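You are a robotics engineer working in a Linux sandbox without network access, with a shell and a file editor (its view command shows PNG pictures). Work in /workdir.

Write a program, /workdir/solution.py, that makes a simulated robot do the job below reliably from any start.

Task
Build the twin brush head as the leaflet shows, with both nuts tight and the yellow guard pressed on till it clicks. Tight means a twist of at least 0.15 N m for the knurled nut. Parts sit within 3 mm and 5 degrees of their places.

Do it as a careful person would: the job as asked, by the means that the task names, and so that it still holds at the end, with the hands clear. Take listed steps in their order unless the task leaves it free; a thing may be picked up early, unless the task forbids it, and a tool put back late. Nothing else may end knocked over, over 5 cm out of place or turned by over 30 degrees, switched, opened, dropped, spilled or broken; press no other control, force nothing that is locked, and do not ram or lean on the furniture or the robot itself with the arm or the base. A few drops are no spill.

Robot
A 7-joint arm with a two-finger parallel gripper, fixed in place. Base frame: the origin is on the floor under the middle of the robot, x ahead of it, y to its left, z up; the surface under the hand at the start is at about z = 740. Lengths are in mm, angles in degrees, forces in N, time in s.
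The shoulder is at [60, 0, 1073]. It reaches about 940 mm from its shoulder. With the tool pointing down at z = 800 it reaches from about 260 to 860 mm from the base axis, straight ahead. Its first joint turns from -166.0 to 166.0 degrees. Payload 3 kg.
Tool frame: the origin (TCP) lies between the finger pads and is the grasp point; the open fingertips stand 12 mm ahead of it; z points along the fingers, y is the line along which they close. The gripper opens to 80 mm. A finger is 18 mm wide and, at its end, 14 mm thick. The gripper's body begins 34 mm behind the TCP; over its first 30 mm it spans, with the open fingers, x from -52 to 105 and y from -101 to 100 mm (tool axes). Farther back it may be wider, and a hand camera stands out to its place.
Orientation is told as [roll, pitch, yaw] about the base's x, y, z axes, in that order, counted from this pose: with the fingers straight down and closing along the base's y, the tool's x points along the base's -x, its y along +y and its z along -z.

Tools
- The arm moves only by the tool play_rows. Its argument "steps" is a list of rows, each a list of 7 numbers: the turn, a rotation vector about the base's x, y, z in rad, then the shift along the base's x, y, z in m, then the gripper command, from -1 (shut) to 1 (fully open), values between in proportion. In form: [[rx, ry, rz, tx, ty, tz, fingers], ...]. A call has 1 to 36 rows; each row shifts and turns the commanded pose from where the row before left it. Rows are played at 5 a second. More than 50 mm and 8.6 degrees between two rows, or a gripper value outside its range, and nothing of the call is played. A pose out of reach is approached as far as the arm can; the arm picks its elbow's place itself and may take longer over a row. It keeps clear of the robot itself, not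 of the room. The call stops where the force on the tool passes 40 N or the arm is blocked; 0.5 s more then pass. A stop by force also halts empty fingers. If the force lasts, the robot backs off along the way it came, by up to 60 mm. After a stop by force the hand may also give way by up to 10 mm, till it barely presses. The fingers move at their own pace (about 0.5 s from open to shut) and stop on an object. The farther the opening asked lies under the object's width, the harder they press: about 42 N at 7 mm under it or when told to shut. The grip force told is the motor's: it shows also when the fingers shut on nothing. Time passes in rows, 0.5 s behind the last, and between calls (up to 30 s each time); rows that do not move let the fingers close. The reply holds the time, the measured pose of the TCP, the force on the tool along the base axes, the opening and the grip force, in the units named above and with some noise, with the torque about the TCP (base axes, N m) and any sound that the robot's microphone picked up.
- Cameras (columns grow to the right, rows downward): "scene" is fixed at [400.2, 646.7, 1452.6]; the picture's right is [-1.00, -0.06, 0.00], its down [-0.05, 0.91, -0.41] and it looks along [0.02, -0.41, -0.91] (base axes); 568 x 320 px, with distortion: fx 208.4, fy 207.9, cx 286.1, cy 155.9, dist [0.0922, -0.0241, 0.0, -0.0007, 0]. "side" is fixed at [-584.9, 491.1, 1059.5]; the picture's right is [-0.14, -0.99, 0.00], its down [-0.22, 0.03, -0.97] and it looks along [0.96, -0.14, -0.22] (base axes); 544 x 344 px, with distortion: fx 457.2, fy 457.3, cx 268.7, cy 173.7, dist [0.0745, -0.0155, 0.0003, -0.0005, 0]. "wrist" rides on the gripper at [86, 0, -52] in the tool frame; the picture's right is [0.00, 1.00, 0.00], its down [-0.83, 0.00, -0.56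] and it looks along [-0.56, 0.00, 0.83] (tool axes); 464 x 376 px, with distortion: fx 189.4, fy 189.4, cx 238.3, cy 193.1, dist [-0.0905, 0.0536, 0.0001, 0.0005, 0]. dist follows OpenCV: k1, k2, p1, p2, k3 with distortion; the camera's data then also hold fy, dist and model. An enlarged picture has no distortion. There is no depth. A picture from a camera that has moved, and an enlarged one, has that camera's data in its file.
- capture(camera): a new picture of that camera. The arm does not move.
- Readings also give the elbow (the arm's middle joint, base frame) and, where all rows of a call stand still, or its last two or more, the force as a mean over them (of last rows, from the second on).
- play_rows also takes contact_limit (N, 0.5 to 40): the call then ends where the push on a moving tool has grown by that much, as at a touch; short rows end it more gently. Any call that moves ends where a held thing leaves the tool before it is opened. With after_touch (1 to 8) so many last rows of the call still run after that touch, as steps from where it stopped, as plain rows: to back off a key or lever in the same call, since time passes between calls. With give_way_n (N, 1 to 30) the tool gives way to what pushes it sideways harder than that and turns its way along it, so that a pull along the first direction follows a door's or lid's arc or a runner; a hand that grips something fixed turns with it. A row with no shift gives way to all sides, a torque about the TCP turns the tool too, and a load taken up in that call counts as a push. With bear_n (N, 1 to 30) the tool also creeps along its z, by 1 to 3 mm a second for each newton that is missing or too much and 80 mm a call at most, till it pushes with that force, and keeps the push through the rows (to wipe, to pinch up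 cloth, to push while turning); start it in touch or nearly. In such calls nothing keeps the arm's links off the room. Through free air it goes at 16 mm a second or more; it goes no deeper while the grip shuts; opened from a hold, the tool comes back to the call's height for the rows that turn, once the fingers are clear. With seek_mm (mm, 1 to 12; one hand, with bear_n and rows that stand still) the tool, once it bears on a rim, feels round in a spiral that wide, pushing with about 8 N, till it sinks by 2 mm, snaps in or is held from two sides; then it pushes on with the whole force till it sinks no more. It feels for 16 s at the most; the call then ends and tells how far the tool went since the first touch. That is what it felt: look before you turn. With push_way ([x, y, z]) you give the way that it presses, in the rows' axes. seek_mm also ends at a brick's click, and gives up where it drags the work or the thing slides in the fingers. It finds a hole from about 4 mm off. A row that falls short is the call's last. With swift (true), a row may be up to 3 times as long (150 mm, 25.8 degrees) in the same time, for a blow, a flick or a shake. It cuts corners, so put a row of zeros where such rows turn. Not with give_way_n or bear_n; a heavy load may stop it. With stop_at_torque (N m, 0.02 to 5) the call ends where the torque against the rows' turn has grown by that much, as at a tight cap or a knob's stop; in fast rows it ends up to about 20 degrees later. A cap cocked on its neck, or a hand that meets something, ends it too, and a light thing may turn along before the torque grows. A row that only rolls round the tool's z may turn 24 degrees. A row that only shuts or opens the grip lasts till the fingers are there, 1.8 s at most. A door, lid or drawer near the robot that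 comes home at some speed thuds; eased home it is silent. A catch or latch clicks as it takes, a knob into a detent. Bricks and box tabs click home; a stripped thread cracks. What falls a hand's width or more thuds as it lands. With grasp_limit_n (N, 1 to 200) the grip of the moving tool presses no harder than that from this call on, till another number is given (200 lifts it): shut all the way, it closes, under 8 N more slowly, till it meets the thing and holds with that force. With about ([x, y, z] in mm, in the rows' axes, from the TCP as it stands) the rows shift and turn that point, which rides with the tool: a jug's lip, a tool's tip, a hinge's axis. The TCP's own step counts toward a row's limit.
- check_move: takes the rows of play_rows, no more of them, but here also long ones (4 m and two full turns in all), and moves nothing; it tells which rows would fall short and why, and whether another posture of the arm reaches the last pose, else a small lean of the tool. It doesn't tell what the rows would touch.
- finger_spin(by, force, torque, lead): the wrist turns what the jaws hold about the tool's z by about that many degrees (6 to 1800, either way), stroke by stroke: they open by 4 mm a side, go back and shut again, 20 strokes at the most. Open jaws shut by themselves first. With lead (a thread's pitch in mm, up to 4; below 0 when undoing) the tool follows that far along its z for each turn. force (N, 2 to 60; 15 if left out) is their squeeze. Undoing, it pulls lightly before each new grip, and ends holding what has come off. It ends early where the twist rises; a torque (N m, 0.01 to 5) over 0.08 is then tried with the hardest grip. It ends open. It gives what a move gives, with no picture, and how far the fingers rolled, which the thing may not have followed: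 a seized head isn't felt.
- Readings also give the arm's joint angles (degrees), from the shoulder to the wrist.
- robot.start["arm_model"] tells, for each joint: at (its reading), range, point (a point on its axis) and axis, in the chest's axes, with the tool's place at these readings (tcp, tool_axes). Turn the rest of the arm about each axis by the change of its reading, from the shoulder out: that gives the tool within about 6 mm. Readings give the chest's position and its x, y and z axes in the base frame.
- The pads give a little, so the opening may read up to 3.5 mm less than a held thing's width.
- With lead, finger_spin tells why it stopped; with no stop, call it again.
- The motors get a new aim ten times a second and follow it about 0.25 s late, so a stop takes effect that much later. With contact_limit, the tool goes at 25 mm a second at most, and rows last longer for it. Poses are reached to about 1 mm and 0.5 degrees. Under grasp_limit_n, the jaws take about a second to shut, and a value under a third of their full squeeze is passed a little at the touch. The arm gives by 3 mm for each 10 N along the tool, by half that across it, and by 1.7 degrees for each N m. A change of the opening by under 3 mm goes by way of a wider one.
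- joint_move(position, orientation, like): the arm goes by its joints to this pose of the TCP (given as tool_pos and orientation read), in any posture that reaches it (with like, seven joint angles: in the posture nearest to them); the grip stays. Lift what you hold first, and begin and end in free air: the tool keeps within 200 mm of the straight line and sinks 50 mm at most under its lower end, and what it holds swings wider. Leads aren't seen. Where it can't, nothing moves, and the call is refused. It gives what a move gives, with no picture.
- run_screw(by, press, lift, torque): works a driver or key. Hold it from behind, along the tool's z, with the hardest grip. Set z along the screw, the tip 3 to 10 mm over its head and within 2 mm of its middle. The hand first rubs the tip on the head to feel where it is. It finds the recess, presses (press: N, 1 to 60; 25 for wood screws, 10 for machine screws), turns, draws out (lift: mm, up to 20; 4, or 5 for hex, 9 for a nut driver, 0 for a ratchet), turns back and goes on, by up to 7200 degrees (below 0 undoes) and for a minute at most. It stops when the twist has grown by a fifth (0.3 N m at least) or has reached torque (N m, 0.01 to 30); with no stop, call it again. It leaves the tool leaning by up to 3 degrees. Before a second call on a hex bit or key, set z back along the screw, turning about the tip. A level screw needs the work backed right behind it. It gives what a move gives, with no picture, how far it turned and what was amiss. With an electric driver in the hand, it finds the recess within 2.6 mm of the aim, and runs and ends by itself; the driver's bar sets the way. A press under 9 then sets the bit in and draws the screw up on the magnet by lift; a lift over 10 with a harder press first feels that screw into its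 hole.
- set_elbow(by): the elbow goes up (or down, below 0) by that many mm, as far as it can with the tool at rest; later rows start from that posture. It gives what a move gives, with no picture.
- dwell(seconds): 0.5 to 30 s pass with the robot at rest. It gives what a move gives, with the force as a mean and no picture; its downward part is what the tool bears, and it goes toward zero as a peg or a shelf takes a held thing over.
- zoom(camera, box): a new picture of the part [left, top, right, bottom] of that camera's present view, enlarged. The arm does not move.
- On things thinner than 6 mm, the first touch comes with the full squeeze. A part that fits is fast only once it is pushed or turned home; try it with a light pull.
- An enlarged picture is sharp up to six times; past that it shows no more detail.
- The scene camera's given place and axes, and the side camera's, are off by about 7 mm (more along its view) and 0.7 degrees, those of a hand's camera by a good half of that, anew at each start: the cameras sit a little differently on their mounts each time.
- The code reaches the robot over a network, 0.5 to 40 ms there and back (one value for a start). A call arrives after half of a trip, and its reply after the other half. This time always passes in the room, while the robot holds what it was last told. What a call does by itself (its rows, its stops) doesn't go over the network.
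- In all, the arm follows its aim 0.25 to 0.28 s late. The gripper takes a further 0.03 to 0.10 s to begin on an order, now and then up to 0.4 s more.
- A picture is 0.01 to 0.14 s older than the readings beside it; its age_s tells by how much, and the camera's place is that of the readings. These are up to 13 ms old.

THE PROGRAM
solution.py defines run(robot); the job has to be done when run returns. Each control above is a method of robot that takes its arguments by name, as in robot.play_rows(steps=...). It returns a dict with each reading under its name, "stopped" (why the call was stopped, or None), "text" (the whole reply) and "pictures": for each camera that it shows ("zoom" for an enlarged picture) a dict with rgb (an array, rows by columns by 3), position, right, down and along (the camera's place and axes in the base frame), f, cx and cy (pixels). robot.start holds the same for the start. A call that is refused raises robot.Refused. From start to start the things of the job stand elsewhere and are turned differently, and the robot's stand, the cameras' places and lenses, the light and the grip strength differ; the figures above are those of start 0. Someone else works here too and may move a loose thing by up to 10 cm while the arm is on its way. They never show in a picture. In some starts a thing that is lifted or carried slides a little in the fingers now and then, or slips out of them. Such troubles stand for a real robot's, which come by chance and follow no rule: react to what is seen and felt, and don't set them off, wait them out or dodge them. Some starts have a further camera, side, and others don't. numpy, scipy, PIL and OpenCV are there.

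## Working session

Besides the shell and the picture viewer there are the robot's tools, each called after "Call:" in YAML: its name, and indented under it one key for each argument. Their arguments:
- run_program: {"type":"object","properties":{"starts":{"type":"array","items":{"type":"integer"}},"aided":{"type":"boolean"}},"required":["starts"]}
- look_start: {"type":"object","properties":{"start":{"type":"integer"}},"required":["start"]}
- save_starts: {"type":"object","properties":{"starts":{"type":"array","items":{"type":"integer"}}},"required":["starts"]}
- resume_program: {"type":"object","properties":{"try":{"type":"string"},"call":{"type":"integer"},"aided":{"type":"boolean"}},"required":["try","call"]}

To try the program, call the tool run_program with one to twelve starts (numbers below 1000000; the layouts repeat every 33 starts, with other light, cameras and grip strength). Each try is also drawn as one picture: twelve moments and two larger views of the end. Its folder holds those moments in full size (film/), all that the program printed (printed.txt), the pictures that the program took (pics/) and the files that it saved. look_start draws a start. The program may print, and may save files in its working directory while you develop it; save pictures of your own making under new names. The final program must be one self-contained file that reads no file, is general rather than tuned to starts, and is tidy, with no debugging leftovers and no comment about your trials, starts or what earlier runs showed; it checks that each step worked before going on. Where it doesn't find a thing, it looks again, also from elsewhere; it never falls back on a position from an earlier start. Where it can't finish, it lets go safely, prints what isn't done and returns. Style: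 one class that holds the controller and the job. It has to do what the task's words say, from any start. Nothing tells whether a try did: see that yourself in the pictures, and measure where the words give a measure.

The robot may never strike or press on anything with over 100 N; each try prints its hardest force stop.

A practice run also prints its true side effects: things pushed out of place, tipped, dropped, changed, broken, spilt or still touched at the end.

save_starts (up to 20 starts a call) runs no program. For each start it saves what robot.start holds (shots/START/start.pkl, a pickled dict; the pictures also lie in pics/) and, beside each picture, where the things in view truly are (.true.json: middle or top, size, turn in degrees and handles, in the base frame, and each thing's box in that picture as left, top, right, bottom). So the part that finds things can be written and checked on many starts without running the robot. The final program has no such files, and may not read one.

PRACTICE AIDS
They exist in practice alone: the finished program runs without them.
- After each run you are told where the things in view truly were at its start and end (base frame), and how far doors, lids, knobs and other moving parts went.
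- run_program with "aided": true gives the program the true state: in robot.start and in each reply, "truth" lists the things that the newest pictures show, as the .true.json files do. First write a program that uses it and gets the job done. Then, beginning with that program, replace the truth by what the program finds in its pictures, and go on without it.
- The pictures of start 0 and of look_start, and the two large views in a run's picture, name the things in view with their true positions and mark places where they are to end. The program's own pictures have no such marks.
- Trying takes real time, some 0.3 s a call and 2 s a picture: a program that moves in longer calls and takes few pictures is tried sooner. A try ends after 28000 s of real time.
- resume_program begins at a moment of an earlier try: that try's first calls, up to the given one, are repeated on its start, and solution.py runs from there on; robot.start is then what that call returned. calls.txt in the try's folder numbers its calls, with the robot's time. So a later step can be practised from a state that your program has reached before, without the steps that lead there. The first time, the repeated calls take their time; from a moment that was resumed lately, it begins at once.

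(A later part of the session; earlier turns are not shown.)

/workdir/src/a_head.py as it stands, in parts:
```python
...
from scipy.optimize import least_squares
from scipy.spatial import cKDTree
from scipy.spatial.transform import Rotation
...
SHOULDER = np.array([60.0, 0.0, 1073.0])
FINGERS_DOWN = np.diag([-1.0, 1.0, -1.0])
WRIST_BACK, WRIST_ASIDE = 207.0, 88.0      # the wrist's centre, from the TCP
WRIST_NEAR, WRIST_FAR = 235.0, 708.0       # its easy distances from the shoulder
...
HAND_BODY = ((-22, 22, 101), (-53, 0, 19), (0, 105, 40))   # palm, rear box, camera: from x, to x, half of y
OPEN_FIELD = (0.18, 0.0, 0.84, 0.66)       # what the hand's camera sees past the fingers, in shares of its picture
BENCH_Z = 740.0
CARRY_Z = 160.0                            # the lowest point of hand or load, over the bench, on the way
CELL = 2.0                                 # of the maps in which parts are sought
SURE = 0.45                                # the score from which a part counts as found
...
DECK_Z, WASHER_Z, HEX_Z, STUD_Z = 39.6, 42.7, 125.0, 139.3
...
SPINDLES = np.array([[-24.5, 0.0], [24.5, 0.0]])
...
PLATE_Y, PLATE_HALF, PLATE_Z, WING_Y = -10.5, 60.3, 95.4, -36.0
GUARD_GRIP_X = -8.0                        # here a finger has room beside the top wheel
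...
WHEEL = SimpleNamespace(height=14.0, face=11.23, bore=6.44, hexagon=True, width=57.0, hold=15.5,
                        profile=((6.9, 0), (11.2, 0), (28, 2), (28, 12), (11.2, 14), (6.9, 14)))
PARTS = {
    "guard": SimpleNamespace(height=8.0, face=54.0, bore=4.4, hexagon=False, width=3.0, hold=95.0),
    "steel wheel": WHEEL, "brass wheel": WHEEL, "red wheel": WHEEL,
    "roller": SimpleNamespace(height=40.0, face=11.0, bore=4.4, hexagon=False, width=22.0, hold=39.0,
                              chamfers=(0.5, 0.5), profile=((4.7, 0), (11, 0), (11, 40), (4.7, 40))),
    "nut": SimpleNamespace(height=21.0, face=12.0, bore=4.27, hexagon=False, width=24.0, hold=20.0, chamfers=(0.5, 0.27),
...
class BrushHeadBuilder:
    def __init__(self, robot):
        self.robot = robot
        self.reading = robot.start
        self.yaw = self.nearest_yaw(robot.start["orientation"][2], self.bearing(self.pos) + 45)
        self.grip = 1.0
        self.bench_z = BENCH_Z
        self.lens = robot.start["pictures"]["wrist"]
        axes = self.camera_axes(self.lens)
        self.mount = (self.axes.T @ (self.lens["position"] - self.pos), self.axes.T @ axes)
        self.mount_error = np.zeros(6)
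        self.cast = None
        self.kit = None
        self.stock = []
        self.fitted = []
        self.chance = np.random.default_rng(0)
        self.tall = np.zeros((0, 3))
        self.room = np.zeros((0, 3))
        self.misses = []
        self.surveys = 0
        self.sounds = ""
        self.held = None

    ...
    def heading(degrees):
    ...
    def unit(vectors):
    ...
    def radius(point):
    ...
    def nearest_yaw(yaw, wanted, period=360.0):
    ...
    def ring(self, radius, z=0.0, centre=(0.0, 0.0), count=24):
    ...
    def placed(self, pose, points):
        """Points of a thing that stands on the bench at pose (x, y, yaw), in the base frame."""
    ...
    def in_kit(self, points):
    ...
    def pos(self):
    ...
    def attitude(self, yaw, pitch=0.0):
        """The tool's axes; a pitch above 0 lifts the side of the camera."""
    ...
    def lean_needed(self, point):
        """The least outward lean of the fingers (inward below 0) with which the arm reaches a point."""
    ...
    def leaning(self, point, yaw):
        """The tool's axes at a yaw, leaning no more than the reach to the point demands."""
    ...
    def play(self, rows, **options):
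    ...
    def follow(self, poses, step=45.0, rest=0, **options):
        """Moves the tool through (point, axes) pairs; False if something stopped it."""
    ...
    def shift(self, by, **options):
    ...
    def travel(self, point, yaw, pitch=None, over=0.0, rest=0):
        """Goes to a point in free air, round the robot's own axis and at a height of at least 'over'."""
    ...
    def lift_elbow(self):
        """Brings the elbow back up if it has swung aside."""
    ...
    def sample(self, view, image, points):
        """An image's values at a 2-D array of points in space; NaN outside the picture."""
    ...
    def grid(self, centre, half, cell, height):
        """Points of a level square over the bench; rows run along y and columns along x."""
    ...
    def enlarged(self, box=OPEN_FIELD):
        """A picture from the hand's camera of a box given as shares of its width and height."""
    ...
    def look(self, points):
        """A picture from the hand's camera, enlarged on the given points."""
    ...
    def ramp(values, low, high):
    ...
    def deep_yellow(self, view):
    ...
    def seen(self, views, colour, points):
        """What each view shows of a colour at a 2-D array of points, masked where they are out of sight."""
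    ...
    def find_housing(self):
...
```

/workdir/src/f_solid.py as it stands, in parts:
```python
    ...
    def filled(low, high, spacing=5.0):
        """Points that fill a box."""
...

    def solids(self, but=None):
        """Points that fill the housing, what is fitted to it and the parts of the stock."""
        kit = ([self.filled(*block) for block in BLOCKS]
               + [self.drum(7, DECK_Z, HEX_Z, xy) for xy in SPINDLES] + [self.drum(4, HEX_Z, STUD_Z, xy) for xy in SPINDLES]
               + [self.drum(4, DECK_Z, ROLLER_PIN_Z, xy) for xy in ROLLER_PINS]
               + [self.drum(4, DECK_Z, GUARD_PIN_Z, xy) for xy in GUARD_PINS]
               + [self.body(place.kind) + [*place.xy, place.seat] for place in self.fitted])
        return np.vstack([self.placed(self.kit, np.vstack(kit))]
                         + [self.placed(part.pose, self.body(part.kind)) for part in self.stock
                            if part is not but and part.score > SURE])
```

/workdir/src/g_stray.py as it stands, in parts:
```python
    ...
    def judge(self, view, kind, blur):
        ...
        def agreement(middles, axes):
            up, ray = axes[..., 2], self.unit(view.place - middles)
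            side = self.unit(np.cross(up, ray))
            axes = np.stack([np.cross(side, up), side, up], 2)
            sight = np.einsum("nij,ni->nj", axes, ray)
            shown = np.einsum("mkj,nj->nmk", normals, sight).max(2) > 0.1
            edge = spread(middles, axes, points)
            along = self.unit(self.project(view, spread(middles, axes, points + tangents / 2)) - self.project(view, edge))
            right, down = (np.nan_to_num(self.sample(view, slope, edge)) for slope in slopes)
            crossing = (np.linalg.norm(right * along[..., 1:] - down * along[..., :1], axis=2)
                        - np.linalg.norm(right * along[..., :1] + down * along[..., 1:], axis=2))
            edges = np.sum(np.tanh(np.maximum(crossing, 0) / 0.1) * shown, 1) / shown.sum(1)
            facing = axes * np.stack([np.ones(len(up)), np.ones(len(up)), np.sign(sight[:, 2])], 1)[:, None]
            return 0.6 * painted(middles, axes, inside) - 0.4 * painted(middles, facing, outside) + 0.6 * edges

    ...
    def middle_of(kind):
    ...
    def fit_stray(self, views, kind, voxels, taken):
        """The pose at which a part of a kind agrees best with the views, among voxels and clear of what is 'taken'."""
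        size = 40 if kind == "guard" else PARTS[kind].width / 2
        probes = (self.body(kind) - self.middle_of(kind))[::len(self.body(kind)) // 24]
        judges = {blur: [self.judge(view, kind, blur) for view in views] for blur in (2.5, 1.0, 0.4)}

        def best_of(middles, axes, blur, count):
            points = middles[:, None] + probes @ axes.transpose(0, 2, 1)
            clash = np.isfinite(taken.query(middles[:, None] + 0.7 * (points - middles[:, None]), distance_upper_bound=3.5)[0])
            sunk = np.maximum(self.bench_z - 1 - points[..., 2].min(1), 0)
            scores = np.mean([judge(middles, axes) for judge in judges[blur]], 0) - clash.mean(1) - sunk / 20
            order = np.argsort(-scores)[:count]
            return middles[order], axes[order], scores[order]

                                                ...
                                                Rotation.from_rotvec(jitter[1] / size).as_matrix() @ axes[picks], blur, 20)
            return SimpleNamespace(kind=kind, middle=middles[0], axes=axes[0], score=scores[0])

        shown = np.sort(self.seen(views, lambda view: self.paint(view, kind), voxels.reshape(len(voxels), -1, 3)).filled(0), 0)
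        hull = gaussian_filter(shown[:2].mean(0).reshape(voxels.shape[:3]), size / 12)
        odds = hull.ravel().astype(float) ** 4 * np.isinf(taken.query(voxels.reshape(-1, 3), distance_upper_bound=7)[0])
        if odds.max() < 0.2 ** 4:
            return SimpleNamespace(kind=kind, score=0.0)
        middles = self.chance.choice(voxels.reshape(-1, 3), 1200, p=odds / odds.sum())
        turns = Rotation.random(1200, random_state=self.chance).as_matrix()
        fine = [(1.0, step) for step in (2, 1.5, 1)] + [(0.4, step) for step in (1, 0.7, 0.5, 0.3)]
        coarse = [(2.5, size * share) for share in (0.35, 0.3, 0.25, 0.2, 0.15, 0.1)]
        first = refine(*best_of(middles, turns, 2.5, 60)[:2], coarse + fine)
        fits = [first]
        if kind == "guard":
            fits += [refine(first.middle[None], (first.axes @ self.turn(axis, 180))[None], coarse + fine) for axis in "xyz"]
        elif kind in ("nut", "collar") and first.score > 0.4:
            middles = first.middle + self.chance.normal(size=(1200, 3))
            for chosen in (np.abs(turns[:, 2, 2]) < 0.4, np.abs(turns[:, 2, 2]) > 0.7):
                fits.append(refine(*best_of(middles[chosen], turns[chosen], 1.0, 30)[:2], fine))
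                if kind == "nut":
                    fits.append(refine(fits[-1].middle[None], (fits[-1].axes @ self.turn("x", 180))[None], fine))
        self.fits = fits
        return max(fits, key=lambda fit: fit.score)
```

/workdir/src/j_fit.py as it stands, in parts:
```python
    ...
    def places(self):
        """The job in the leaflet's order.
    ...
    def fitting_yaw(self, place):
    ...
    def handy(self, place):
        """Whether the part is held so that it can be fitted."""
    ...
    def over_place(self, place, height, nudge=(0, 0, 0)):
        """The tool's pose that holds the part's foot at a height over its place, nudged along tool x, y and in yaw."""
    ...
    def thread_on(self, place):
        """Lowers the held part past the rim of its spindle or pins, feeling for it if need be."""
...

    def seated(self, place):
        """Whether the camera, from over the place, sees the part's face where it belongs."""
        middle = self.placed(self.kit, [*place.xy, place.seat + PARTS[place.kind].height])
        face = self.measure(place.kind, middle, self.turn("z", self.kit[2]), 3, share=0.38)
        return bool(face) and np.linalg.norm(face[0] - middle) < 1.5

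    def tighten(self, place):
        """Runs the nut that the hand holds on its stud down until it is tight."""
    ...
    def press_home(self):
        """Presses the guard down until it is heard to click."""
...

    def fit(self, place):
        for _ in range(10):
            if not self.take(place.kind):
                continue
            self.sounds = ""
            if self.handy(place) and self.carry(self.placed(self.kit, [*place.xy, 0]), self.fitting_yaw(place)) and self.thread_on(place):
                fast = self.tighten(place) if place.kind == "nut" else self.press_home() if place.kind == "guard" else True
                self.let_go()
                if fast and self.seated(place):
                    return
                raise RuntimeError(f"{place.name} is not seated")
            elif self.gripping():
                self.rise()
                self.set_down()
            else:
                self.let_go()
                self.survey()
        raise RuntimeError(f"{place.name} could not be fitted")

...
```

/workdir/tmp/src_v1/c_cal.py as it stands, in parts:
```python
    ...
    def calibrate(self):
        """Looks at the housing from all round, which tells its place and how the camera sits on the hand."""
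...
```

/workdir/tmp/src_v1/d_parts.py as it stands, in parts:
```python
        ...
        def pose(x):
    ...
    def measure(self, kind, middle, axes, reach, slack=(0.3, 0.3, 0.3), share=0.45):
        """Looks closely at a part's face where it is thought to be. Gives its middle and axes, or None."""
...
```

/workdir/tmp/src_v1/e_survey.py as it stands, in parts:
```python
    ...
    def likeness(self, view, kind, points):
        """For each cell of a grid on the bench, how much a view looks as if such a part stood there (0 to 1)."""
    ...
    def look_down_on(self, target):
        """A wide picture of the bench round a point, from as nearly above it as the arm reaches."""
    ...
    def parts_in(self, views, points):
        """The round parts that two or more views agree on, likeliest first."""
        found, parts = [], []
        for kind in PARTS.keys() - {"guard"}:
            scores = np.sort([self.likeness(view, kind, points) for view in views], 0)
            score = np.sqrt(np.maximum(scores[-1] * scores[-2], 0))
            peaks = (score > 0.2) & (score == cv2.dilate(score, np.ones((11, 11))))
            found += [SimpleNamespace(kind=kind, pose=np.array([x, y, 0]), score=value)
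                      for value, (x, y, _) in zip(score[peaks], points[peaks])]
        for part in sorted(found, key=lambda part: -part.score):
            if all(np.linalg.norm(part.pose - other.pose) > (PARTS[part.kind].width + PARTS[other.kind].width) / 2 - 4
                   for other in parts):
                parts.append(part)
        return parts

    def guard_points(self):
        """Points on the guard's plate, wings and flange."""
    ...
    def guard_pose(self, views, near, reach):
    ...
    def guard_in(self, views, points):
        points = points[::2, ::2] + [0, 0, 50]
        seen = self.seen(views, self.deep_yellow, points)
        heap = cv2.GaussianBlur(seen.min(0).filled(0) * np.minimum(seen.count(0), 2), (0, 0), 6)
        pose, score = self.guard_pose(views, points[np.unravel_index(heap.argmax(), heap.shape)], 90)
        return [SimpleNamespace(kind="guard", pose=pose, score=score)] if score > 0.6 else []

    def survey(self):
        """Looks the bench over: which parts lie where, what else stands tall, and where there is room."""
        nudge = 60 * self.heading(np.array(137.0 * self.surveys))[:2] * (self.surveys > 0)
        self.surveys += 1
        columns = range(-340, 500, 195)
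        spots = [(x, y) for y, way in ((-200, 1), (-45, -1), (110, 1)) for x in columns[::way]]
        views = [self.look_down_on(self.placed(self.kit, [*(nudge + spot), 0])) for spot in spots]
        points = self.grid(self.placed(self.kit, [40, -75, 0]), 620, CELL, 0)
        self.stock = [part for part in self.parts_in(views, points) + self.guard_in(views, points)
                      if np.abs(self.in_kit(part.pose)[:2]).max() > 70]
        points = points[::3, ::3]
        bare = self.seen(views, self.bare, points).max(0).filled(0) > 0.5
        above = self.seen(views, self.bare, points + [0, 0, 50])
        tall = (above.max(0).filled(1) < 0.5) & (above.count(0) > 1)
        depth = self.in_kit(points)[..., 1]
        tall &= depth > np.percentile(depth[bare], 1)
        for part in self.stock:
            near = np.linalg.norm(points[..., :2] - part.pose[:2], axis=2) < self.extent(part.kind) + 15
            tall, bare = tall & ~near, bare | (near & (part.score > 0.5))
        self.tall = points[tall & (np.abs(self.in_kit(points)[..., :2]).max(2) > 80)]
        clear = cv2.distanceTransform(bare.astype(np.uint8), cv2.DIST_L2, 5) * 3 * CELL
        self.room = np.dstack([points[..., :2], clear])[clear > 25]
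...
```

```bash
cd /workdir && python3 - <<'E'
p='src/a_head.py'; s=open(p).read()
a=s.index('WRIST_BACK, WRIST_ASIDE'); e=s.index('OPEN_FIELD')
s=s[:a]+'''UPPER_ARM, FOREARM, FOREARM_KINK = 326.6, 392.8, 12.1
WRIST_BACK, WRIST_ASIDE = 207.0, 88.0      # the wrist's centre, from the TCP
WRIST_NEAR, WRIST_FAR = 235.0, 708.0       # its easy distances from the shoulder
YAW_RANGE = (-100.0, 195.0)                # the tool's yaw, from the bearing of the TCP
# The hand as boxes that reach back along the tool's z: from x, to x, from |y|, to |y|, front face.
FINGER = np.array([[-9, 9, 0, 14, 12], [-10.5, 10.5, 0, 25, -10]], float)
HAND = np.array([[-25, 25, 0, 104, -31], [-34, 34, 0, 104, -52], [-55, 0, 0, 22, -45], [0, 108, 0, 43, -39],
                 [-60, 60, 0, 60, -100]], float)
ARM = np.array([[0, 0, 62], [0, 85, 50], [90, 0, 58], [90, 75, 42], [200, 0, 62]], float)   # balls: back, left, radius
'''+s[e:]
s=s.replace('''        self.tall = np.zeros((0, 3))
        self.room = np.zeros((0, 3))
''','''        self.clutter = None
        self.litter = np.zeros((0, 3))
        self.room = np.zeros((0, 3))
''')
open(p,'w').write(s)

p='src/e_survey.py'; s=open(p).read()
s=s.replace('''        for kind in PARTS.keys() - {"guard"}:''','''        for kind in list(PARTS)[1:]:''')
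s=s.replace('''        return [SimpleNamespace(kind="guard", pose=pose, score=score)] if score > 0.6 else []''',
'''        return [SimpleNamespace(kind="guard", pose=pose, score=max(self.ramp(score, 0.9, 1.0), 0.4))] if score > 0.4 else []''')
a=s.index('    def survey(self):')
s=s[:a]+'''    def needed(self, kind):
        return sum(place.kind == kind for place in self.places()[len(self.fitted):])

    def missing(self):
        return [kind for kind in PARTS if sum(part.kind == kind for part in self.stock) < self.needed(kind)]

    @staticmethod
    def extent(kind):
        return 70.0 if kind == "guard" else PARTS[kind].width / 2

    def covered(self, points, parts, margin):
        """Which points lie over the housing or over one of some parts."""
        over = np.all(np.abs(self.in_kit(points)[..., :2] - [0, -4]) < np.array([80, 63]) + margin, -1)
        for part in parts:
            plan = cKDTree(self.placed(part.pose, self.body(part.kind))[:, :2])
            over |= np.isfinite(plan.query(points[..., :2], distance_upper_bound=margin + 12 * (part.kind == "guard"))[0])
        return over

    def within_easy_reach(self, xy):
        return abs(self.lean_needed([*xy[:2], self.bench_z + WHEEL.hold])) <= 6

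    def survey(self):
        """Looks the bench over and keeps in the stock the parts that stand where they stood.

        Notes what else is on the bench and where there is room. Gives the spots that deserve a closer look.
        """
        nudge = 60 * self.heading(np.array(137.0 * self.surveys))[:2] * (self.surveys > 0)
        self.surveys += 1
        columns = range(-340, 500, 195)
        spots = [(x, y) for y, way in ((-200, 1), (-45, -1), (110, 1)) for x in columns[::way]]
        views = [self.look_down_on(self.placed(self.kit, [*(nudge + spot), 0])) for spot in spots]
        points = self.grid(self.placed(self.kit, [40, -75, 0]), 620, CELL, 0)
        found = self.guard_in(views, points) + [part for part in self.parts_in(views, points)
                                                if np.abs(self.in_kit(part.pose)[:2]).max() > 70]
        points, cell = points[::2, ::2], 2 * CELL
        low, high = (self.seen(views, self.bare, points + [0, 0, z]) for z in (11, 50))
        things = (low.max(0).filled(0) < 0.5) | (low.count(0) < 2)
        if self.clutter is None:
            found = [part for kind in PARTS for part in [p for p in found if p.kind == kind][:self.needed(kind)]]
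            self.clutter = cv2.dilate((things & ~self.covered(points, found, 10)).astype(np.uint8), np.ones((3, 3))) > 0
            self.stock = [part for part in found if part.score > SURE and self.within_easy_reach(part.pose)]
        self.stock = [part for part in found if (part.score > SURE or part.kind != "guard") and any(
            old.kind == part.kind and np.linalg.norm((old.pose - part.pose)[:2]) < 6 for old in self.stock)]

        known = self.covered(points, self.stock, 8)
        depth = self.in_kit(points)[..., 1]
        others = things & ~known & (depth > np.percentile(depth[~things], 1))
        tall = others & (high.max(0).filled(1) < 0.5) & (high.count(0) > 1)
        self.litter = np.vstack([points[others & (low.count(0) > 1)] + [0, 0, 12]]
                                + [points[::2, ::2][tall[::2, ::2]] + [0, 0, z] for z in (40, 70)])
        clear = cv2.distanceTransform((~things | known).astype(np.uint8), cv2.DIST_L2, 5) * cell
        self.room = np.dstack([points[..., :2], clear])[::4, ::4][clear[::4, ::4] > 25]

        doubts = [(part.score, self.placed(part.pose, [0, 0, 0])) for part in found
                  if all(part is not other for other in self.stock)]
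        new = cv2.morphologyEx((others & ~self.clutter).astype(np.uint8), cv2.MORPH_OPEN, np.ones((2, 2)))
        _, labels, stats, _ = cv2.connectedComponentsWithStats(new)
        blobs = [(min(area * cell ** 2 / 400, 0.6), points[labels == label].mean(0))
                 for label, area in enumerate(stats[:, 4]) if label]
        unchanged = cKDTree(points[self.clutter][:, :2])
        doubts = [(score, spot) for score, spot in doubts if unchanged.query(spot[:2])[0] > cell] + blobs
        spots = []
        for _, spot in sorted(doubts + [(0.35, self.placed(self.kit, [0, 0, 0]))], key=lambda doubt: -doubt[0]):
            if 220 < self.radius(spot) < 900 and all(np.linalg.norm(spot - other) > 25 for other in spots):
                spots.append(spot)
        return spots
'''
open(p,'w').write(s)

p='src/f_solid.py'; s=open(p).read()
s=s.replace('''                         + [self.placed(part.pose, self.body(part.kind)) for part in self.stock
                            if part is not but and part.score > SURE])''','''                         + [self.placed(part.pose, self.body(part.kind)) for part in self.stock])''')
s=s.replace("def solids(self, but=None):","def solids(self):")
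s+='''
    def arm_for(self, point, axes):
        """The middles of the balls that stand for wrist and forearm at a pose of the tool; None if it is out of reach."""
        ahead, hub = axes[:, 2], point - WRIST_BACK * axes[:, 2]
        left = side = self.heading(self.bearing(hub) + 90)
        for _ in range(3):
            wrist = hub - WRIST_ASIDE * np.cross(ahead, side)
            span, line = np.linalg.norm(wrist - SHOULDER), self.unit(wrist - SHOULDER)
            bend = np.arccos(min((span ** 2 + FOREARM ** 2 - UPPER_ARM ** 2) / (2 * span * FOREARM), 1)) + np.radians(FOREARM_KINK)
            forearm = np.cos(bend) * line + np.sin(bend) * self.unit(line * line[2] - [0, 0, 1])
            normal = np.cross(forearm, ahead)
            side = self.unit(normal * np.sign(normal @ left) + 0.15 * (left - (left @ ahead) * ahead))
        fold = np.degrees(np.arctan2(normal @ side, forearm @ ahead))
        turn = self.nearest_yaw(np.degrees(np.arctan2(-axes[:, 0] @ side, -axes[:, 0] @ np.cross(ahead, side))), 50)
        if (WRIST_NEAR < span < WRIST_FAR + 6 and -22 < fold < 135 and side @ left > 0.35
                and YAW_RANGE[0] - 3 <= turn <= YAW_RANGE[1] + 3):
            return wrist - ARM[:, :1] * forearm + ARM[:, 1:2] * side
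        return None

    @staticmethod
    def hand(opening):
        return np.vstack([FINGER + np.array([0, 0, 1, 1, 0]) * opening / 2, HAND])

    def hand_below(self, axes, opening):
        """How far the lowest point of the hand lies under the TCP."""
        (x, y, z), boxes = -axes[2], self.hand(opening)
        return np.max(np.maximum(boxes[:, 0] * x, boxes[:, 1] * x) + boxes[:, 3] * abs(y) + boxes[:, 4] * z)

    def clearance(self, points, point, axes, opening, arm=None):
        """The least distance from some points to the hand at a pose, and to the arm."""
        x, y, z = ((points - point) @ axes).T[..., None]
        low, high, inner, outer, front = self.hand(opening).T
        gaps = np.maximum([np.maximum(low - x, x - high), np.maximum(inner - np.abs(y), np.abs(y) - outer), z - front], 0)
        least = np.sqrt(np.sum(gaps ** 2, 0).min(initial=1e4))
        return least if arm is None else (cdist(points, arm) - ARM[:, 2]).min(initial=least)

    @staticmethod
    def around(points, centre, distance=330.0):
        return points[np.linalg.norm(points[:, :2] - centre[:2], axis=1) < distance]
'''
open(p,'w').write(s)

p='src/g_stray.py'; s=open(p).read()
s=s.replace("/ 0.1) * shown","/ 0.07) * shown")
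s=s.replace('''        probes = (self.body(kind) - self.middle_of(kind))[::len(self.body(kind)) // 24]
''','''        half = PARTS[kind].height / 2
        probes = (0.9 * (self.guard_points() - self.middle_of(kind)) if kind == "guard"
                  else np.vstack([self.ring(size - 3.5, z, count=10) for z in (3.5 - half, half - 3.5)]))
''')
s=s.replace('''            clash = np.isfinite(taken.query(middles[:, None] + 0.7 * (points - middles[:, None]), distance_upper_bound=3.5)[0])
            sunk = np.maximum(self.bench_z - 1 - points[..., 2].min(1), 0)
''','''            clash = np.isfinite(taken.query(points, distance_upper_bound=3)[0])
            sunk = np.maximum(self.bench_z + 2.5 - points[..., 2].min(1), 0)
''')
s=s.replace('''        middles = self.chance.choice(voxels.reshape(-1, 3), 1200, p=odds / odds.sum())
        turns = Rotation.random(1200, random_state=self.chance).as_matrix()
''','''        middles = self.chance.choice(voxels.reshape(-1, 3), 1200, p=odds / odds.sum())
        turns = Rotation.random(1200, random_state=self.chance).as_matrix()
        middles[:4] = self.placed(self.kit, [[*xy, z + half] for xy in SPINDLES for z in (HEX_Z, STUD_Z - 4)])
        turns[:200] = np.eye(3)
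''')
s=s.replace('''        self.fits = fits
''','')
s+='''
    def examine(self, spot):
        """Looks at a spot from all round. Gives the missing part that lies there, with its middle and axes, or None."""
        kinds, housing = self.missing(), np.linalg.norm(spot[:2] - self.kit[:2]) < 1
        reach, height = (108, 160) if housing else (40, 160 if self.covered(spot, [], 25) else 60)
        span = reach + (70 if "guard" in kinds else 10 if housing else 25)
        views, self.grip = [], 1.0
        for turn in (-80, 10, 100, 190):
            yaw = self.bearing(spot) + turn
            point = spot - 40 * self.heading(yaw)
            point = SHOULDER + np.clip(self.radius(point), 330, 770) * self.heading(self.bearing(point))
            if (spot - point) @ self.heading(yaw) > -25:
                self.travel([*point[:2], self.bench_z + 215], yaw, over=self.bench_z + CARRY_Z + 10, rest=3)
                views.append(self.look(np.vstack([self.ring(span, self.bench_z + 15, spot[:2]),
                                                  self.ring(span / 2, self.bench_z + height, spot[:2])])))
        voxels = np.stack([self.grid(spot, reach, 4, z) for z in range(4, height, 4)])
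        taken = cKDTree(self.solids())
        stray = max((self.fit_stray(views, kind, voxels, taken) for kind in kinds), key=lambda fit: fit.score)
        if stray.score < 0.75:
            return None
        if stray.kind not in ("nut", "guard") and stray.axes[2, 2] < 0:
            stray.axes = stray.axes @ self.turn("x", 180)
        return stray
'''
open(p,'w').write(s)
E
sed -i 's/^from scipy.spatial import cKDTree/&\nfrom scipy.spatial.distance import cdist/' src/a_head.py
cat > src/h_pick.py <<'E'

    # ------------------------------------------------------------------ picking up

    def set_opening(self, opening):
        self.grip = float(np.clip(opening / 40 - 1, -1, 1))
        self.play([[0, 0, 0, 0, 0, 0, self.grip]] * 2)

    def gripping(self):
        return max(self.held.width - 6, 0.8) < self.reading["finger_gap"] < self.held.width + 2.5

    def rise(self, rest=0):
        """Goes straight up until hand and load are above the housing."""
        load = self.held.depth if self.held else 15
        self.shift([0, 0, max(self.bench_z + CARRY_Z + load - self.pos[2], 0)], rest=rest)

    def inspect(self, part):
        """Hovers over a part of the stock and corrects its pose. Gives a wide view, or None if the part is gone."""
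        bearing = self.bearing(part.pose)
        spot = SHOULDER + np.clip(self.radius(part.pose) + 20, 340, 760) * self.heading(bearing)
        self.travel([*spot[:2], self.bench_z + CARRY_Z + 35], bearing, over=self.bench_z + CARRY_Z + 10, rest=3)
        self.lift_elbow()
        view = self.enlarged()
        if part.kind == "guard":
            part.pose, score = self.guard_pose([view], part.pose, 14)
            return view if score > 0.8 else None
        points = self.grid(part.pose, 50, CELL, 0)
        score = self.likeness(view, part.kind, points) * (np.linalg.norm(points[..., :2] - part.pose[:2], axis=2) < 10)
        if score.max() < 0.1:
            return None
        part.pose[:2] = points[np.unravel_index(score.argmax(), score.shape)][:2]
        return view

    def grasp_point(self, part, along):
        return self.placed(part.pose, [along, PLATE_Y * (part.kind == "guard"), PARTS[part.kind].hold])

    def yaw_allowed(self, yaw, point):
        return YAW_RANGE[0] <= self.nearest_yaw(yaw - self.bearing(point), 50) <= YAW_RANGE[1]

    def plan_grasp(self, part, view):
        """The yaw of the upright hand, and the place along the guard, that keep it clearest; None if there is no room."""
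        opening, bearing = PARTS[part.kind].width + 16, self.bearing(part.pose)
        solids, litter = self.around(self.solids(), part.pose, 200), self.around(self.litter, part.pose, 200)
        above = self.grid(part.pose, 140, 3, 50)
        yellow = above[self.sample(view, self.deep_yellow(view), above) > 0.5]
        pads = np.array([[x, side * (opening / 2 + y), 10] for x in range(-12, 13, 4) for y in range(-2, 19, 4) for side in (-1, 1)])
        bare, plans = self.bare(view), []
        if part.kind == "guard":
            options = [(self.nearest_yaw(part.pose[2] + half, bearing + 50), GUARD_GRIP_X, half == 0) for half in (0, 180)]
        else:
            options = [(bearing + turn, 0.0, abs(turn - 45) / 1000) for turn in np.arange(YAW_RANGE[0], YAW_RANGE[1] + 1, 5)]
        for yaw, along, cost in options:
            point = self.grasp_point(part, along)
            axes = self.leaning(point, yaw)
            gap = self.clearance(solids, point, axes, opening)
            if gap > 3 and self.yaw_allowed(yaw, point) and abs(self.lean_needed(point)) <= 6:
                cost += 2 * self.ramp(gap, 20, 0) ** 2 + self.ramp(self.clearance(litter, point, axes, opening), 10, 0)
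                if part.kind != "guard":
                    cost += (5 * np.nan_to_num(1 - self.sample(view, bare, (point + pads @ axes.T)[None])).mean()
                             + 0.3 * self.ramp(self.clearance(yellow, point, axes, opening), 10, 0) + (axes[2, 1] / 0.15) ** 2)
                plans.append((cost, yaw, along))
        return min(plans)[1:] if plans else None

    def grasp(self, part, yaw, along):
        """Takes a part that stands on the bench; False, with the hand back up, if that fails."""
        size, point = PARTS[part.kind], self.grasp_point(part, along)
        self.grip = (size.width + 16) / 40 - 1
        self.travel([*point[:2], self.bench_z + CARRY_Z + 15], yaw)
        upright = self.turn("z", part.pose[2] if part.kind == "guard" else yaw)
        face = (self.follow([(point + [0, 0, 55], self.leaning(point, yaw))], step=25, rest=3)
                and self.measure(part.kind, self.placed(part.pose, [0, 0, size.height]), upright, 5))
        if face:
            part.pose = np.array([*face[0][:2], np.degrees(np.arctan2(face[1][1, 0], face[1][0, 0]))])
            if part.kind == "guard":
                yaw = self.nearest_yaw(part.pose[2], yaw, 180)
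            point = self.grasp_point(part, along)
            axes = self.leaning(point, yaw)
            point[2] += 2 * abs(axes[2, 0]) + (size.width / 2 + 15) * abs(axes[2, 1])
        if not (face and self.follow([(point + [0, 0, 30], axes)], step=10)
                and self.follow([(point, axes)], step=4, rest=1, contact_limit=8)):
            self.awkward.append(part.pose[:2].copy())
            self.rise()
            return False
        self.set_opening(0)
        spin = self.nearest_yaw(part.pose[2] - yaw, 0)
        offset = (face[0] - self.pos) @ self.axes
        offset[1] = -PLATE_Y * np.cos(np.radians(spin)) * (part.kind == "guard")
        self.held = SimpleNamespace(kind=part.kind, width=size.width, depth=size.hold + 3, offset=offset, spin=spin,
                                    axes=self.attitude(0, np.degrees(np.arcsin(self.axes[2, 0]))).T)
        if self.gripping():
            self.rise()
        if not self.gripping():
            self.let_go()
        return self.held is not None

    def take(self, kind):
        """One try at lifting a part of a kind from the stock."""
        part = min((part for part in self.stock if part.kind == kind), default=None,
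                   key=lambda part: np.linalg.norm(part.pose[:2] - self.kit[:2]))
        if part is None:
            return False
        self.stock = [other for other in self.stock if other is not part]
        view = self.inspect(part)
        if view is None:
            return False
        plan = self.plan_grasp(part, view)
        if plan is None:
            self.awkward.append(part.pose[:2].copy())
            self.set_right(self.examine(self.placed(part.pose, self.middle_of(kind) * [1, 1, 0])))
        return plan is not None and self.grasp(part, *plan)

    # ------------------------------------------------------------------ the part in the hand

    def face_in_hand(self):
        return self.pos + self.axes @ self.held.offset

    def foot_height(self):
        return self.face_in_hand()[2] - PARTS[self.held.kind].height - self.bench_z

    def tilt_in_hand(self):
        return np.degrees(np.arccos(min(-self.held.axes[2, 2], 1)))

    def check_hold(self):
        """Measures how the part sits in the hand; False if it is not seen there."""
        held = self.held
        guess = self.axes @ held.axes @ self.turn("z", 180 * round(held.spin / 180))
        face = self.gripping() and self.measure(held.kind, self.face_in_hand(), guess, 8, (3, 1, 5))
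        if face:
            turned = self.axes.T @ face[1]
            held.offset = (face[0] - self.pos) @ self.axes
            held.spin = np.degrees(np.arctan2(turned[1, 0], turned[1, 1]))
            held.axes = turned @ self.turn("z", -held.spin)
        return bool(face)

    def aim(self, foot, yaw):
        """The tool's pose, at a yaw, that stands the held part upright on a point."""
        axes = self.turn("z", yaw) @ self.held.axes.T
        return foot + [0, 0, PARTS[self.held.kind].height] - axes @ self.held.offset, axes

    def carry(self, point, yaw):
        """Brings the tool over a point, at the carrying height; False if the part is lost on the way."""
        height = self.bench_z + CARRY_Z + self.held.depth - 3
        self.travel([*point[:2], height], self.nearest_yaw(yaw, self.bearing(point) + 50), over=height - 3)
        return self.gripping()

    def let_go(self):
        self.set_opening(self.held.width + (5 if self.held.kind == "guard" else 8))
        self.held = None
        self.rise(rest=3)
E
cat > src/i_rescue.py <<'E'

    # ------------------------------------------------------------------ standing a part on a free spot

    def standing_pitch(self, kind, up, middle):
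        """The pitch of the hand that best stands up a part with that axis and middle (tool frame), and the tilt left."""
        options = []
        for end in (1,) if kind in ("nut", "guard") else (1, -1):
            height = np.clip(self.middle_of(kind)[2] - end * up @ middle, 15, 40)
            lowest, highest = -21 - (height - 6) / 2, 40 + (height - 6) * 0.85
            pitch = np.clip(np.degrees(np.arctan2(end * up[0], -end * up[2])), max(lowest, -30), min(highest, 65))
            options.append((np.degrees(np.arccos(np.clip(end * up @ self.attitude(0, pitch)[2], -1, 1))), pitch))
        tilt, pitch = min(options)
        return pitch, tilt

    def free_spots(self, kind):
        """Places within easy reach where a part can be set down and taken up again, the best first."""
        spots = self.room[:, :2]
        solids = self.solids()
        clear = np.minimum(self.room[:, 2], cKDTree(solids[:, :2]).query(spots)[0]) - self.extent(kind)
        points = np.vstack([solids, self.litter])
        high = cKDTree(points[points[:, 2] > self.bench_z + 45, :2]).query(spots)[0]
        score = (3 * np.minimum(clear, 20) + np.minimum(clear, 60) + np.minimum(high, 170) / 2
                 - 3 * np.maximum(np.abs(np.linalg.norm(spots - SHOULDER[:2], axis=1) - 570) - 170, 0)
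                 - np.linalg.norm(spots - self.pos[:2], axis=1) / 50)
        return [np.array([*spots[k], self.bench_z]) for k in np.argsort(-score)[:600:4] if clear[k] > 8]

    def plan_set_down(self):
        """The spot, and the tool's place, yaw and pitch, for setting the held part down; None if there is no room."""
        held = self.held
        turned = held.axes @ self.turn("z", held.spin)
        foot = held.offset - PARTS[held.kind].height * turned[:, 2]
        middle, body = foot + turned @ self.middle_of(held.kind), foot + self.body(held.kind) @ turned.T
        pitch, _ = self.standing_pitch(held.kind, turned[:, 2], middle)
        tilted = self.attitude(0, pitch)
        height = max(-(body @ tilted[2]).min(), self.hand_below(tilted, held.width + 8) + 1.5)
        part_yaw = np.degrees(np.arctan2(*(tilted @ turned)[1::-1, 0]))
        obstacles, plans = np.vstack([self.solids(), self.litter]), []
        for rank, spot in enumerate(self.free_spots(held.kind)):
            near = self.around(obstacles, spot)
            for turn in range(-90, 181, 30):
                yaw = self.bearing(spot) + turn
                axes = self.attitude(yaw, pitch)
                point = spot + [*-(axes @ middle)[:2], height]
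                arm = self.arm_for(point, axes)
                if arm is None or self.arm_for(point + [0, 0, CARRY_Z], axes) is None or np.min(arm[:, 2] - ARM[:, 2]) < self.bench_z + 20:
                    continue
                gap = self.clearance(near, point, axes, held.width + 8, arm)
                facing = abs(self.nearest_yaw(turn + part_yaw + 110, 0)) / 45 if held.kind == "guard" else 0
                if gap > 4:
                    plans.append((rank / 30 + self.ramp(gap, 20, 4) + facing + abs(pitch * turn) / 4000, spot, point, yaw))
            if len(plans) > 25:
                break
        return (*min(plans, key=lambda plan: plan[0])[1:], pitch) if plans else None

    def set_down(self):
        """Sets the held part on a free spot, as upright as the hand can. Gives the spot, or None if the part is lost."""
        for _ in range(3):
            plan = self.plan_set_down()
            if plan is None:
                raise RuntimeError("there is no free spot on the bench")
            spot, point, yaw, pitch = plan
            axes = self.attitude(yaw, pitch)
            if self.carry(point, yaw) and self.follow([(self.pos, axes), (point + [0, 0, 45], axes)], step=25):
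                if self.follow([(point + [0, 0, 8], axes)], step=4, contact_limit=6):
                    self.follow([(point - [0, 0, 1], axes)], step=1.5, rest=1, contact_limit=4)
                    self.let_go()
                    return spot
            if not self.gripping():
                self.let_go()
                return None
            self.room = self.room[np.linalg.norm(self.room[:, :2] - spot[:2], axis=1) > 60]
            self.rise()
        raise RuntimeError("the part in the hand could not be set down")

    def grips(self, stray):
        """Ways to hold a part that lies anyhow: the point between the pads, the closing line, the width and a cost."""
        size, up = PARTS[stray.kind], stray.axes[:, 2]
        if stray.kind == "guard":
            spots = ([((x, PLATE_Y, PLATE_Z - 6), 1, abs(x) / 100) for x in (0, -25, 25, -42, 42)]
                     + [((x, y, z), 0, 1 - z / 200) for x in (-PLATE_HALF, PLATE_HALF) for y in (WING_Y + 5, WING_Y + 11)
                        for z in (50, 75, PLATE_Z - 7, PLATE_Z - 2, PLATE_Z + 2)])
            return [(stray.middle + stray.axes @ (spot - self.middle_of("guard")), side * stray.axes[:, axis], size.width,
                     cost + max(spot[2] - PLATE_Z + 6, 0) / 8) for spot, axis, cost in spots for side in (1, -1)]
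        level = self.unit(np.cross(up, [0.01, 0, 1]))
        lines = Rotation.from_rotvec(np.radians(np.arange(0, 360, 12))[:, None] * up).apply(level)
        rim = size.width / 2 - 11 if "wheel" in stray.kind else 0
        return ([(stray.middle + share * (size.height / 2 - 4) * up, line, size.width, 0.0) for line in lines for share in (-1, 0, 1)]
                + [(stray.middle + rim * np.array([0, 0, 1]), side * up, size.height, 1.0) for side in (1, -1)])

    def plan_rescue(self, stray):
        """The tool's pose and the width for taking up a part that lies anyhow; None if the hand has no room."""
        body = stray.middle + (self.body(stray.kind) - self.middle_of(stray.kind)) @ stray.axes.T
        solids = self.around(np.vstack([self.solids(), body[:len(body) * (stray.kind == "guard")]]), stray.middle, 450)
        litter = self.around(self.litter, stray.middle)
        litter = litter[cKDTree(body[:, :2]).query(litter[:, :2])[0] > 12]
        options = []
        for centre, line, width, cost in self.grips(stray):
            if abs(line[2]) > 0.5:
                continue
            down = self.unit(line * line[2] - [0, 0, 1])
            for pitch in range(-30, 55, 6):
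                axes = np.stack([np.cross(line, down), line, down], 1) @ self.turn("y", pitch)
                for back in (2, 7):
                    point = centre - back * axes[:, 2]
                    if point[2] - self.hand_below(axes, width + 10) > self.bench_z + 1:
                        _, tilt = self.standing_pitch(stray.kind, stray.axes[:, 2] @ axes, (stray.middle - point) @ axes)
                        options.append((cost + min(tilt / 40, 1 + tilt / 200) + abs(pitch) / 60 + 2 * abs(line[2]) + back / 30
                                        + np.linalg.norm(centre - stray.middle) / 100, point, axes, width))
        best = (np.inf, None)
        for cost, point, axes, width in sorted(options, key=lambda option: option[0]):
            if cost > best[0]:
                break
            arm = self.arm_for(point, axes)
            if arm is not None and self.arm_for(self.way_out(point, axes), axes) is not None:
                gap = self.clearance(solids, point, axes, width + 10, arm)
                if gap > 1:
                    cost += 1.5 * self.ramp(gap, 8, 0) + self.ramp(self.clearance(litter, point, axes, width + 10, arm), 6, 0)
                    best = min(best, (cost, (point, axes, width)), key=lambda plan: plan[0])
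        return best[1]

    def way_out(self, point, axes):
        """The point at the carrying height from which the fingers aim at a point."""
        return point + axes[:, 2] * (self.bench_z + CARRY_Z + 25 - point[2]) / axes[2, 2]

    def rescue(self, stray, point, axes, width):
        """Takes up a part as planned and sets it on a free spot. Gives that spot, or None."""
        top = self.way_out(point, axes)
        self.grip = (width + 10) / 40 - 1
        yaw = np.degrees(np.arctan2(-axes[0, 1], axes[1, 1]))
        self.travel(top, self.nearest_yaw(yaw, self.bearing(top) + 50), over=top[2] - 5)
        self.follow([(top, axes)], rest=2)
        if self.follow([(point - 15 * axes[:, 2], axes)], step=5, rest=2, contact_limit=10):
            self.follow([(point, axes)], step=2, rest=2, contact_limit=6)
        if np.linalg.norm(self.pos - point) < 6:
            self.set_opening(0)
            face = stray.middle + stray.axes @ ([0, 0, PARTS[stray.kind].height] - self.middle_of(stray.kind))
            self.held = SimpleNamespace(kind=stray.kind, width=width, depth=105 if stray.kind == "guard" else 55, spin=0.0,
                                        offset=(face - self.pos) @ self.axes, axes=self.axes.T @ stray.axes)
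            if not self.gripping():
                self.set_opening(width + 10)
        self.follow([(top, axes)], step=20)
        if self.held and self.gripping():
            return self.set_down()
        self.held = None
        return None

    def set_right(self, stray):
        """Enters a part in the stock, first moving it and what blocks it, unless it stands ready. False if that fails."""
        for _ in range(5):
            if stray is None:
                break
            foot = stray.middle - stray.axes @ self.middle_of(stray.kind)
            ready = (stray.axes[2, 2] > 0.97 and abs(foot[2] - self.bench_z) < 3.5 and self.within_easy_reach(foot)
                     and all(np.linalg.norm(foot[:2] - xy) > 12 for xy in self.awkward))
            plan = None if ready else self.plan_rescue(stray)
            if ready or plan:
                self.litter = self.litter[np.linalg.norm((self.litter - stray.middle)[:, :2], axis=1) > self.extent(stray.kind) + 14]
            if ready:
                yaw = np.degrees(np.arctan2(stray.axes[1, 0], stray.axes[0, 0]))
                self.stock.append(SimpleNamespace(kind=stray.kind, pose=np.array([*foot[:2], yaw])))
                return True
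            if plan:
                spot = self.rescue(stray, *plan)
                stray = None if spot is None else self.examine(spot)
            elif not self.move_neighbour(stray.middle):
                break
        return False

    def move_neighbour(self, point):
        """Moves the part of the stock that is likeliest to be in the hand's way at a point."""
        def distance(part):
            return np.linalg.norm(part.pose[:2] - point[:2]) - self.extent(part.kind) - 50 * (part.kind == "guard")

        part = min(self.stock, key=distance, default=None)
        if part is None or distance(part) > 60:
            return False
        self.stock = [other for other in self.stock if other is not part]
        self.awkward.append(part.pose[:2].copy())
        return self.set_right(SimpleNamespace(kind=part.kind, middle=self.placed(part.pose, self.middle_of(part.kind)),
                                              axes=self.turn("z", part.pose[2])))

    def take_stock(self):
        """Surveys the bench and searches it, until every part that is still needed stands ready."""
        for spot in self.survey()[:8]:
            while self.missing() and self.set_right(self.examine(spot)):
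                if not self.covered(spot, [], 0):
                    break
E
python3 - <<'E'
p='/workdir/src/j_fit.py'; s=open(p).read()
a=s.index('    def fit(self, place):')
s=s[:a]+'''    def put_on(self, place):
        """One try at taking a part and fitting it."""
        if not self.take(place.kind):
            return False
        self.sounds, yaw = "", self.fitting_yaw(place)
        over = self.over_place(place, CARRY_Z)[0]
        if self.handy(place) and self.carry(over, yaw) and self.thread_on(place):
            fast = self.tighten(place) if place.kind == "nut" else self.press_home() if place.kind == "guard" else True
        elif self.gripping():
            self.rise()
            spot = self.set_down()
            if spot is not None:
                self.set_right(self.examine(spot))
            return False
        else:
            fast = place.kind not in ("nut", "guard")
        self.let_go()
        return fast and (self.seated(place, yaw) or self.seated(place, yaw + 60))

    def fit(self, place):
        for _ in range(8):
            if self.put_on(place):
                self.fitted.append(place)
                return
            if self.missing():
                self.take_stock()
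        raise RuntimeError(f"{place.name} could not be fitted")

    def withdraw(self):
        """Leaves the hand empty and well above the work."""
        if self.held and self.gripping():
            self.rise()
            self.set_down()
        self.held = None
        self.shift([0, 0, max(self.bench_z + 270 - self.pos[2], 0)])

    def build(self):
        try:
            try:
                self.find_housing()
                self.calibrate()
                self.take_stock()
                for place in self.places():
                    self.fit(place)
            finally:
                self.withdraw()
        except (RuntimeError, self.robot.Refused) as error:
            print(f"Stopped: {error}. Not done: {', '.join(place.name for place in self.places()[len(self.fitted):])}.")
'''
s=s.replace('''    def seated(self, place):
        """Whether the camera, from over the place, sees the part's face where it belongs."""
        middle = self.placed(self.kit, [*place.xy, place.seat + PARTS[place.kind].height])
''','''    def seated(self, place, yaw):
        """Whether the camera, from over the place, sees the part's face where it belongs."""
        middle = self.placed(self.kit, [*place.xy, place.seat + PARTS[place.kind].height])
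        point = np.array([*middle[:2], self.bench_z + CARRY_Z + 15])
        yaw = self.nearest_yaw(yaw, self.bearing(point) + 50)
        if np.linalg.norm(self.pos - point) > 15 or abs(yaw - self.yaw) > 5:
            self.travel(point, yaw, rest=3)
''')
open(p,'w').write(s)
E
sed -i 's/self.misses = \[\]/self.awkward = []/' src/a_head.py; grep -n "misses\|\.tall\|HAND_BODY" src/*.py
```

```text
src/dev.py:45:        s.p(f'survey#{n}',' '.join(f'{p.kind[:2]}{p.score:.2f}' for p in s.stock),len(s.tall))
```

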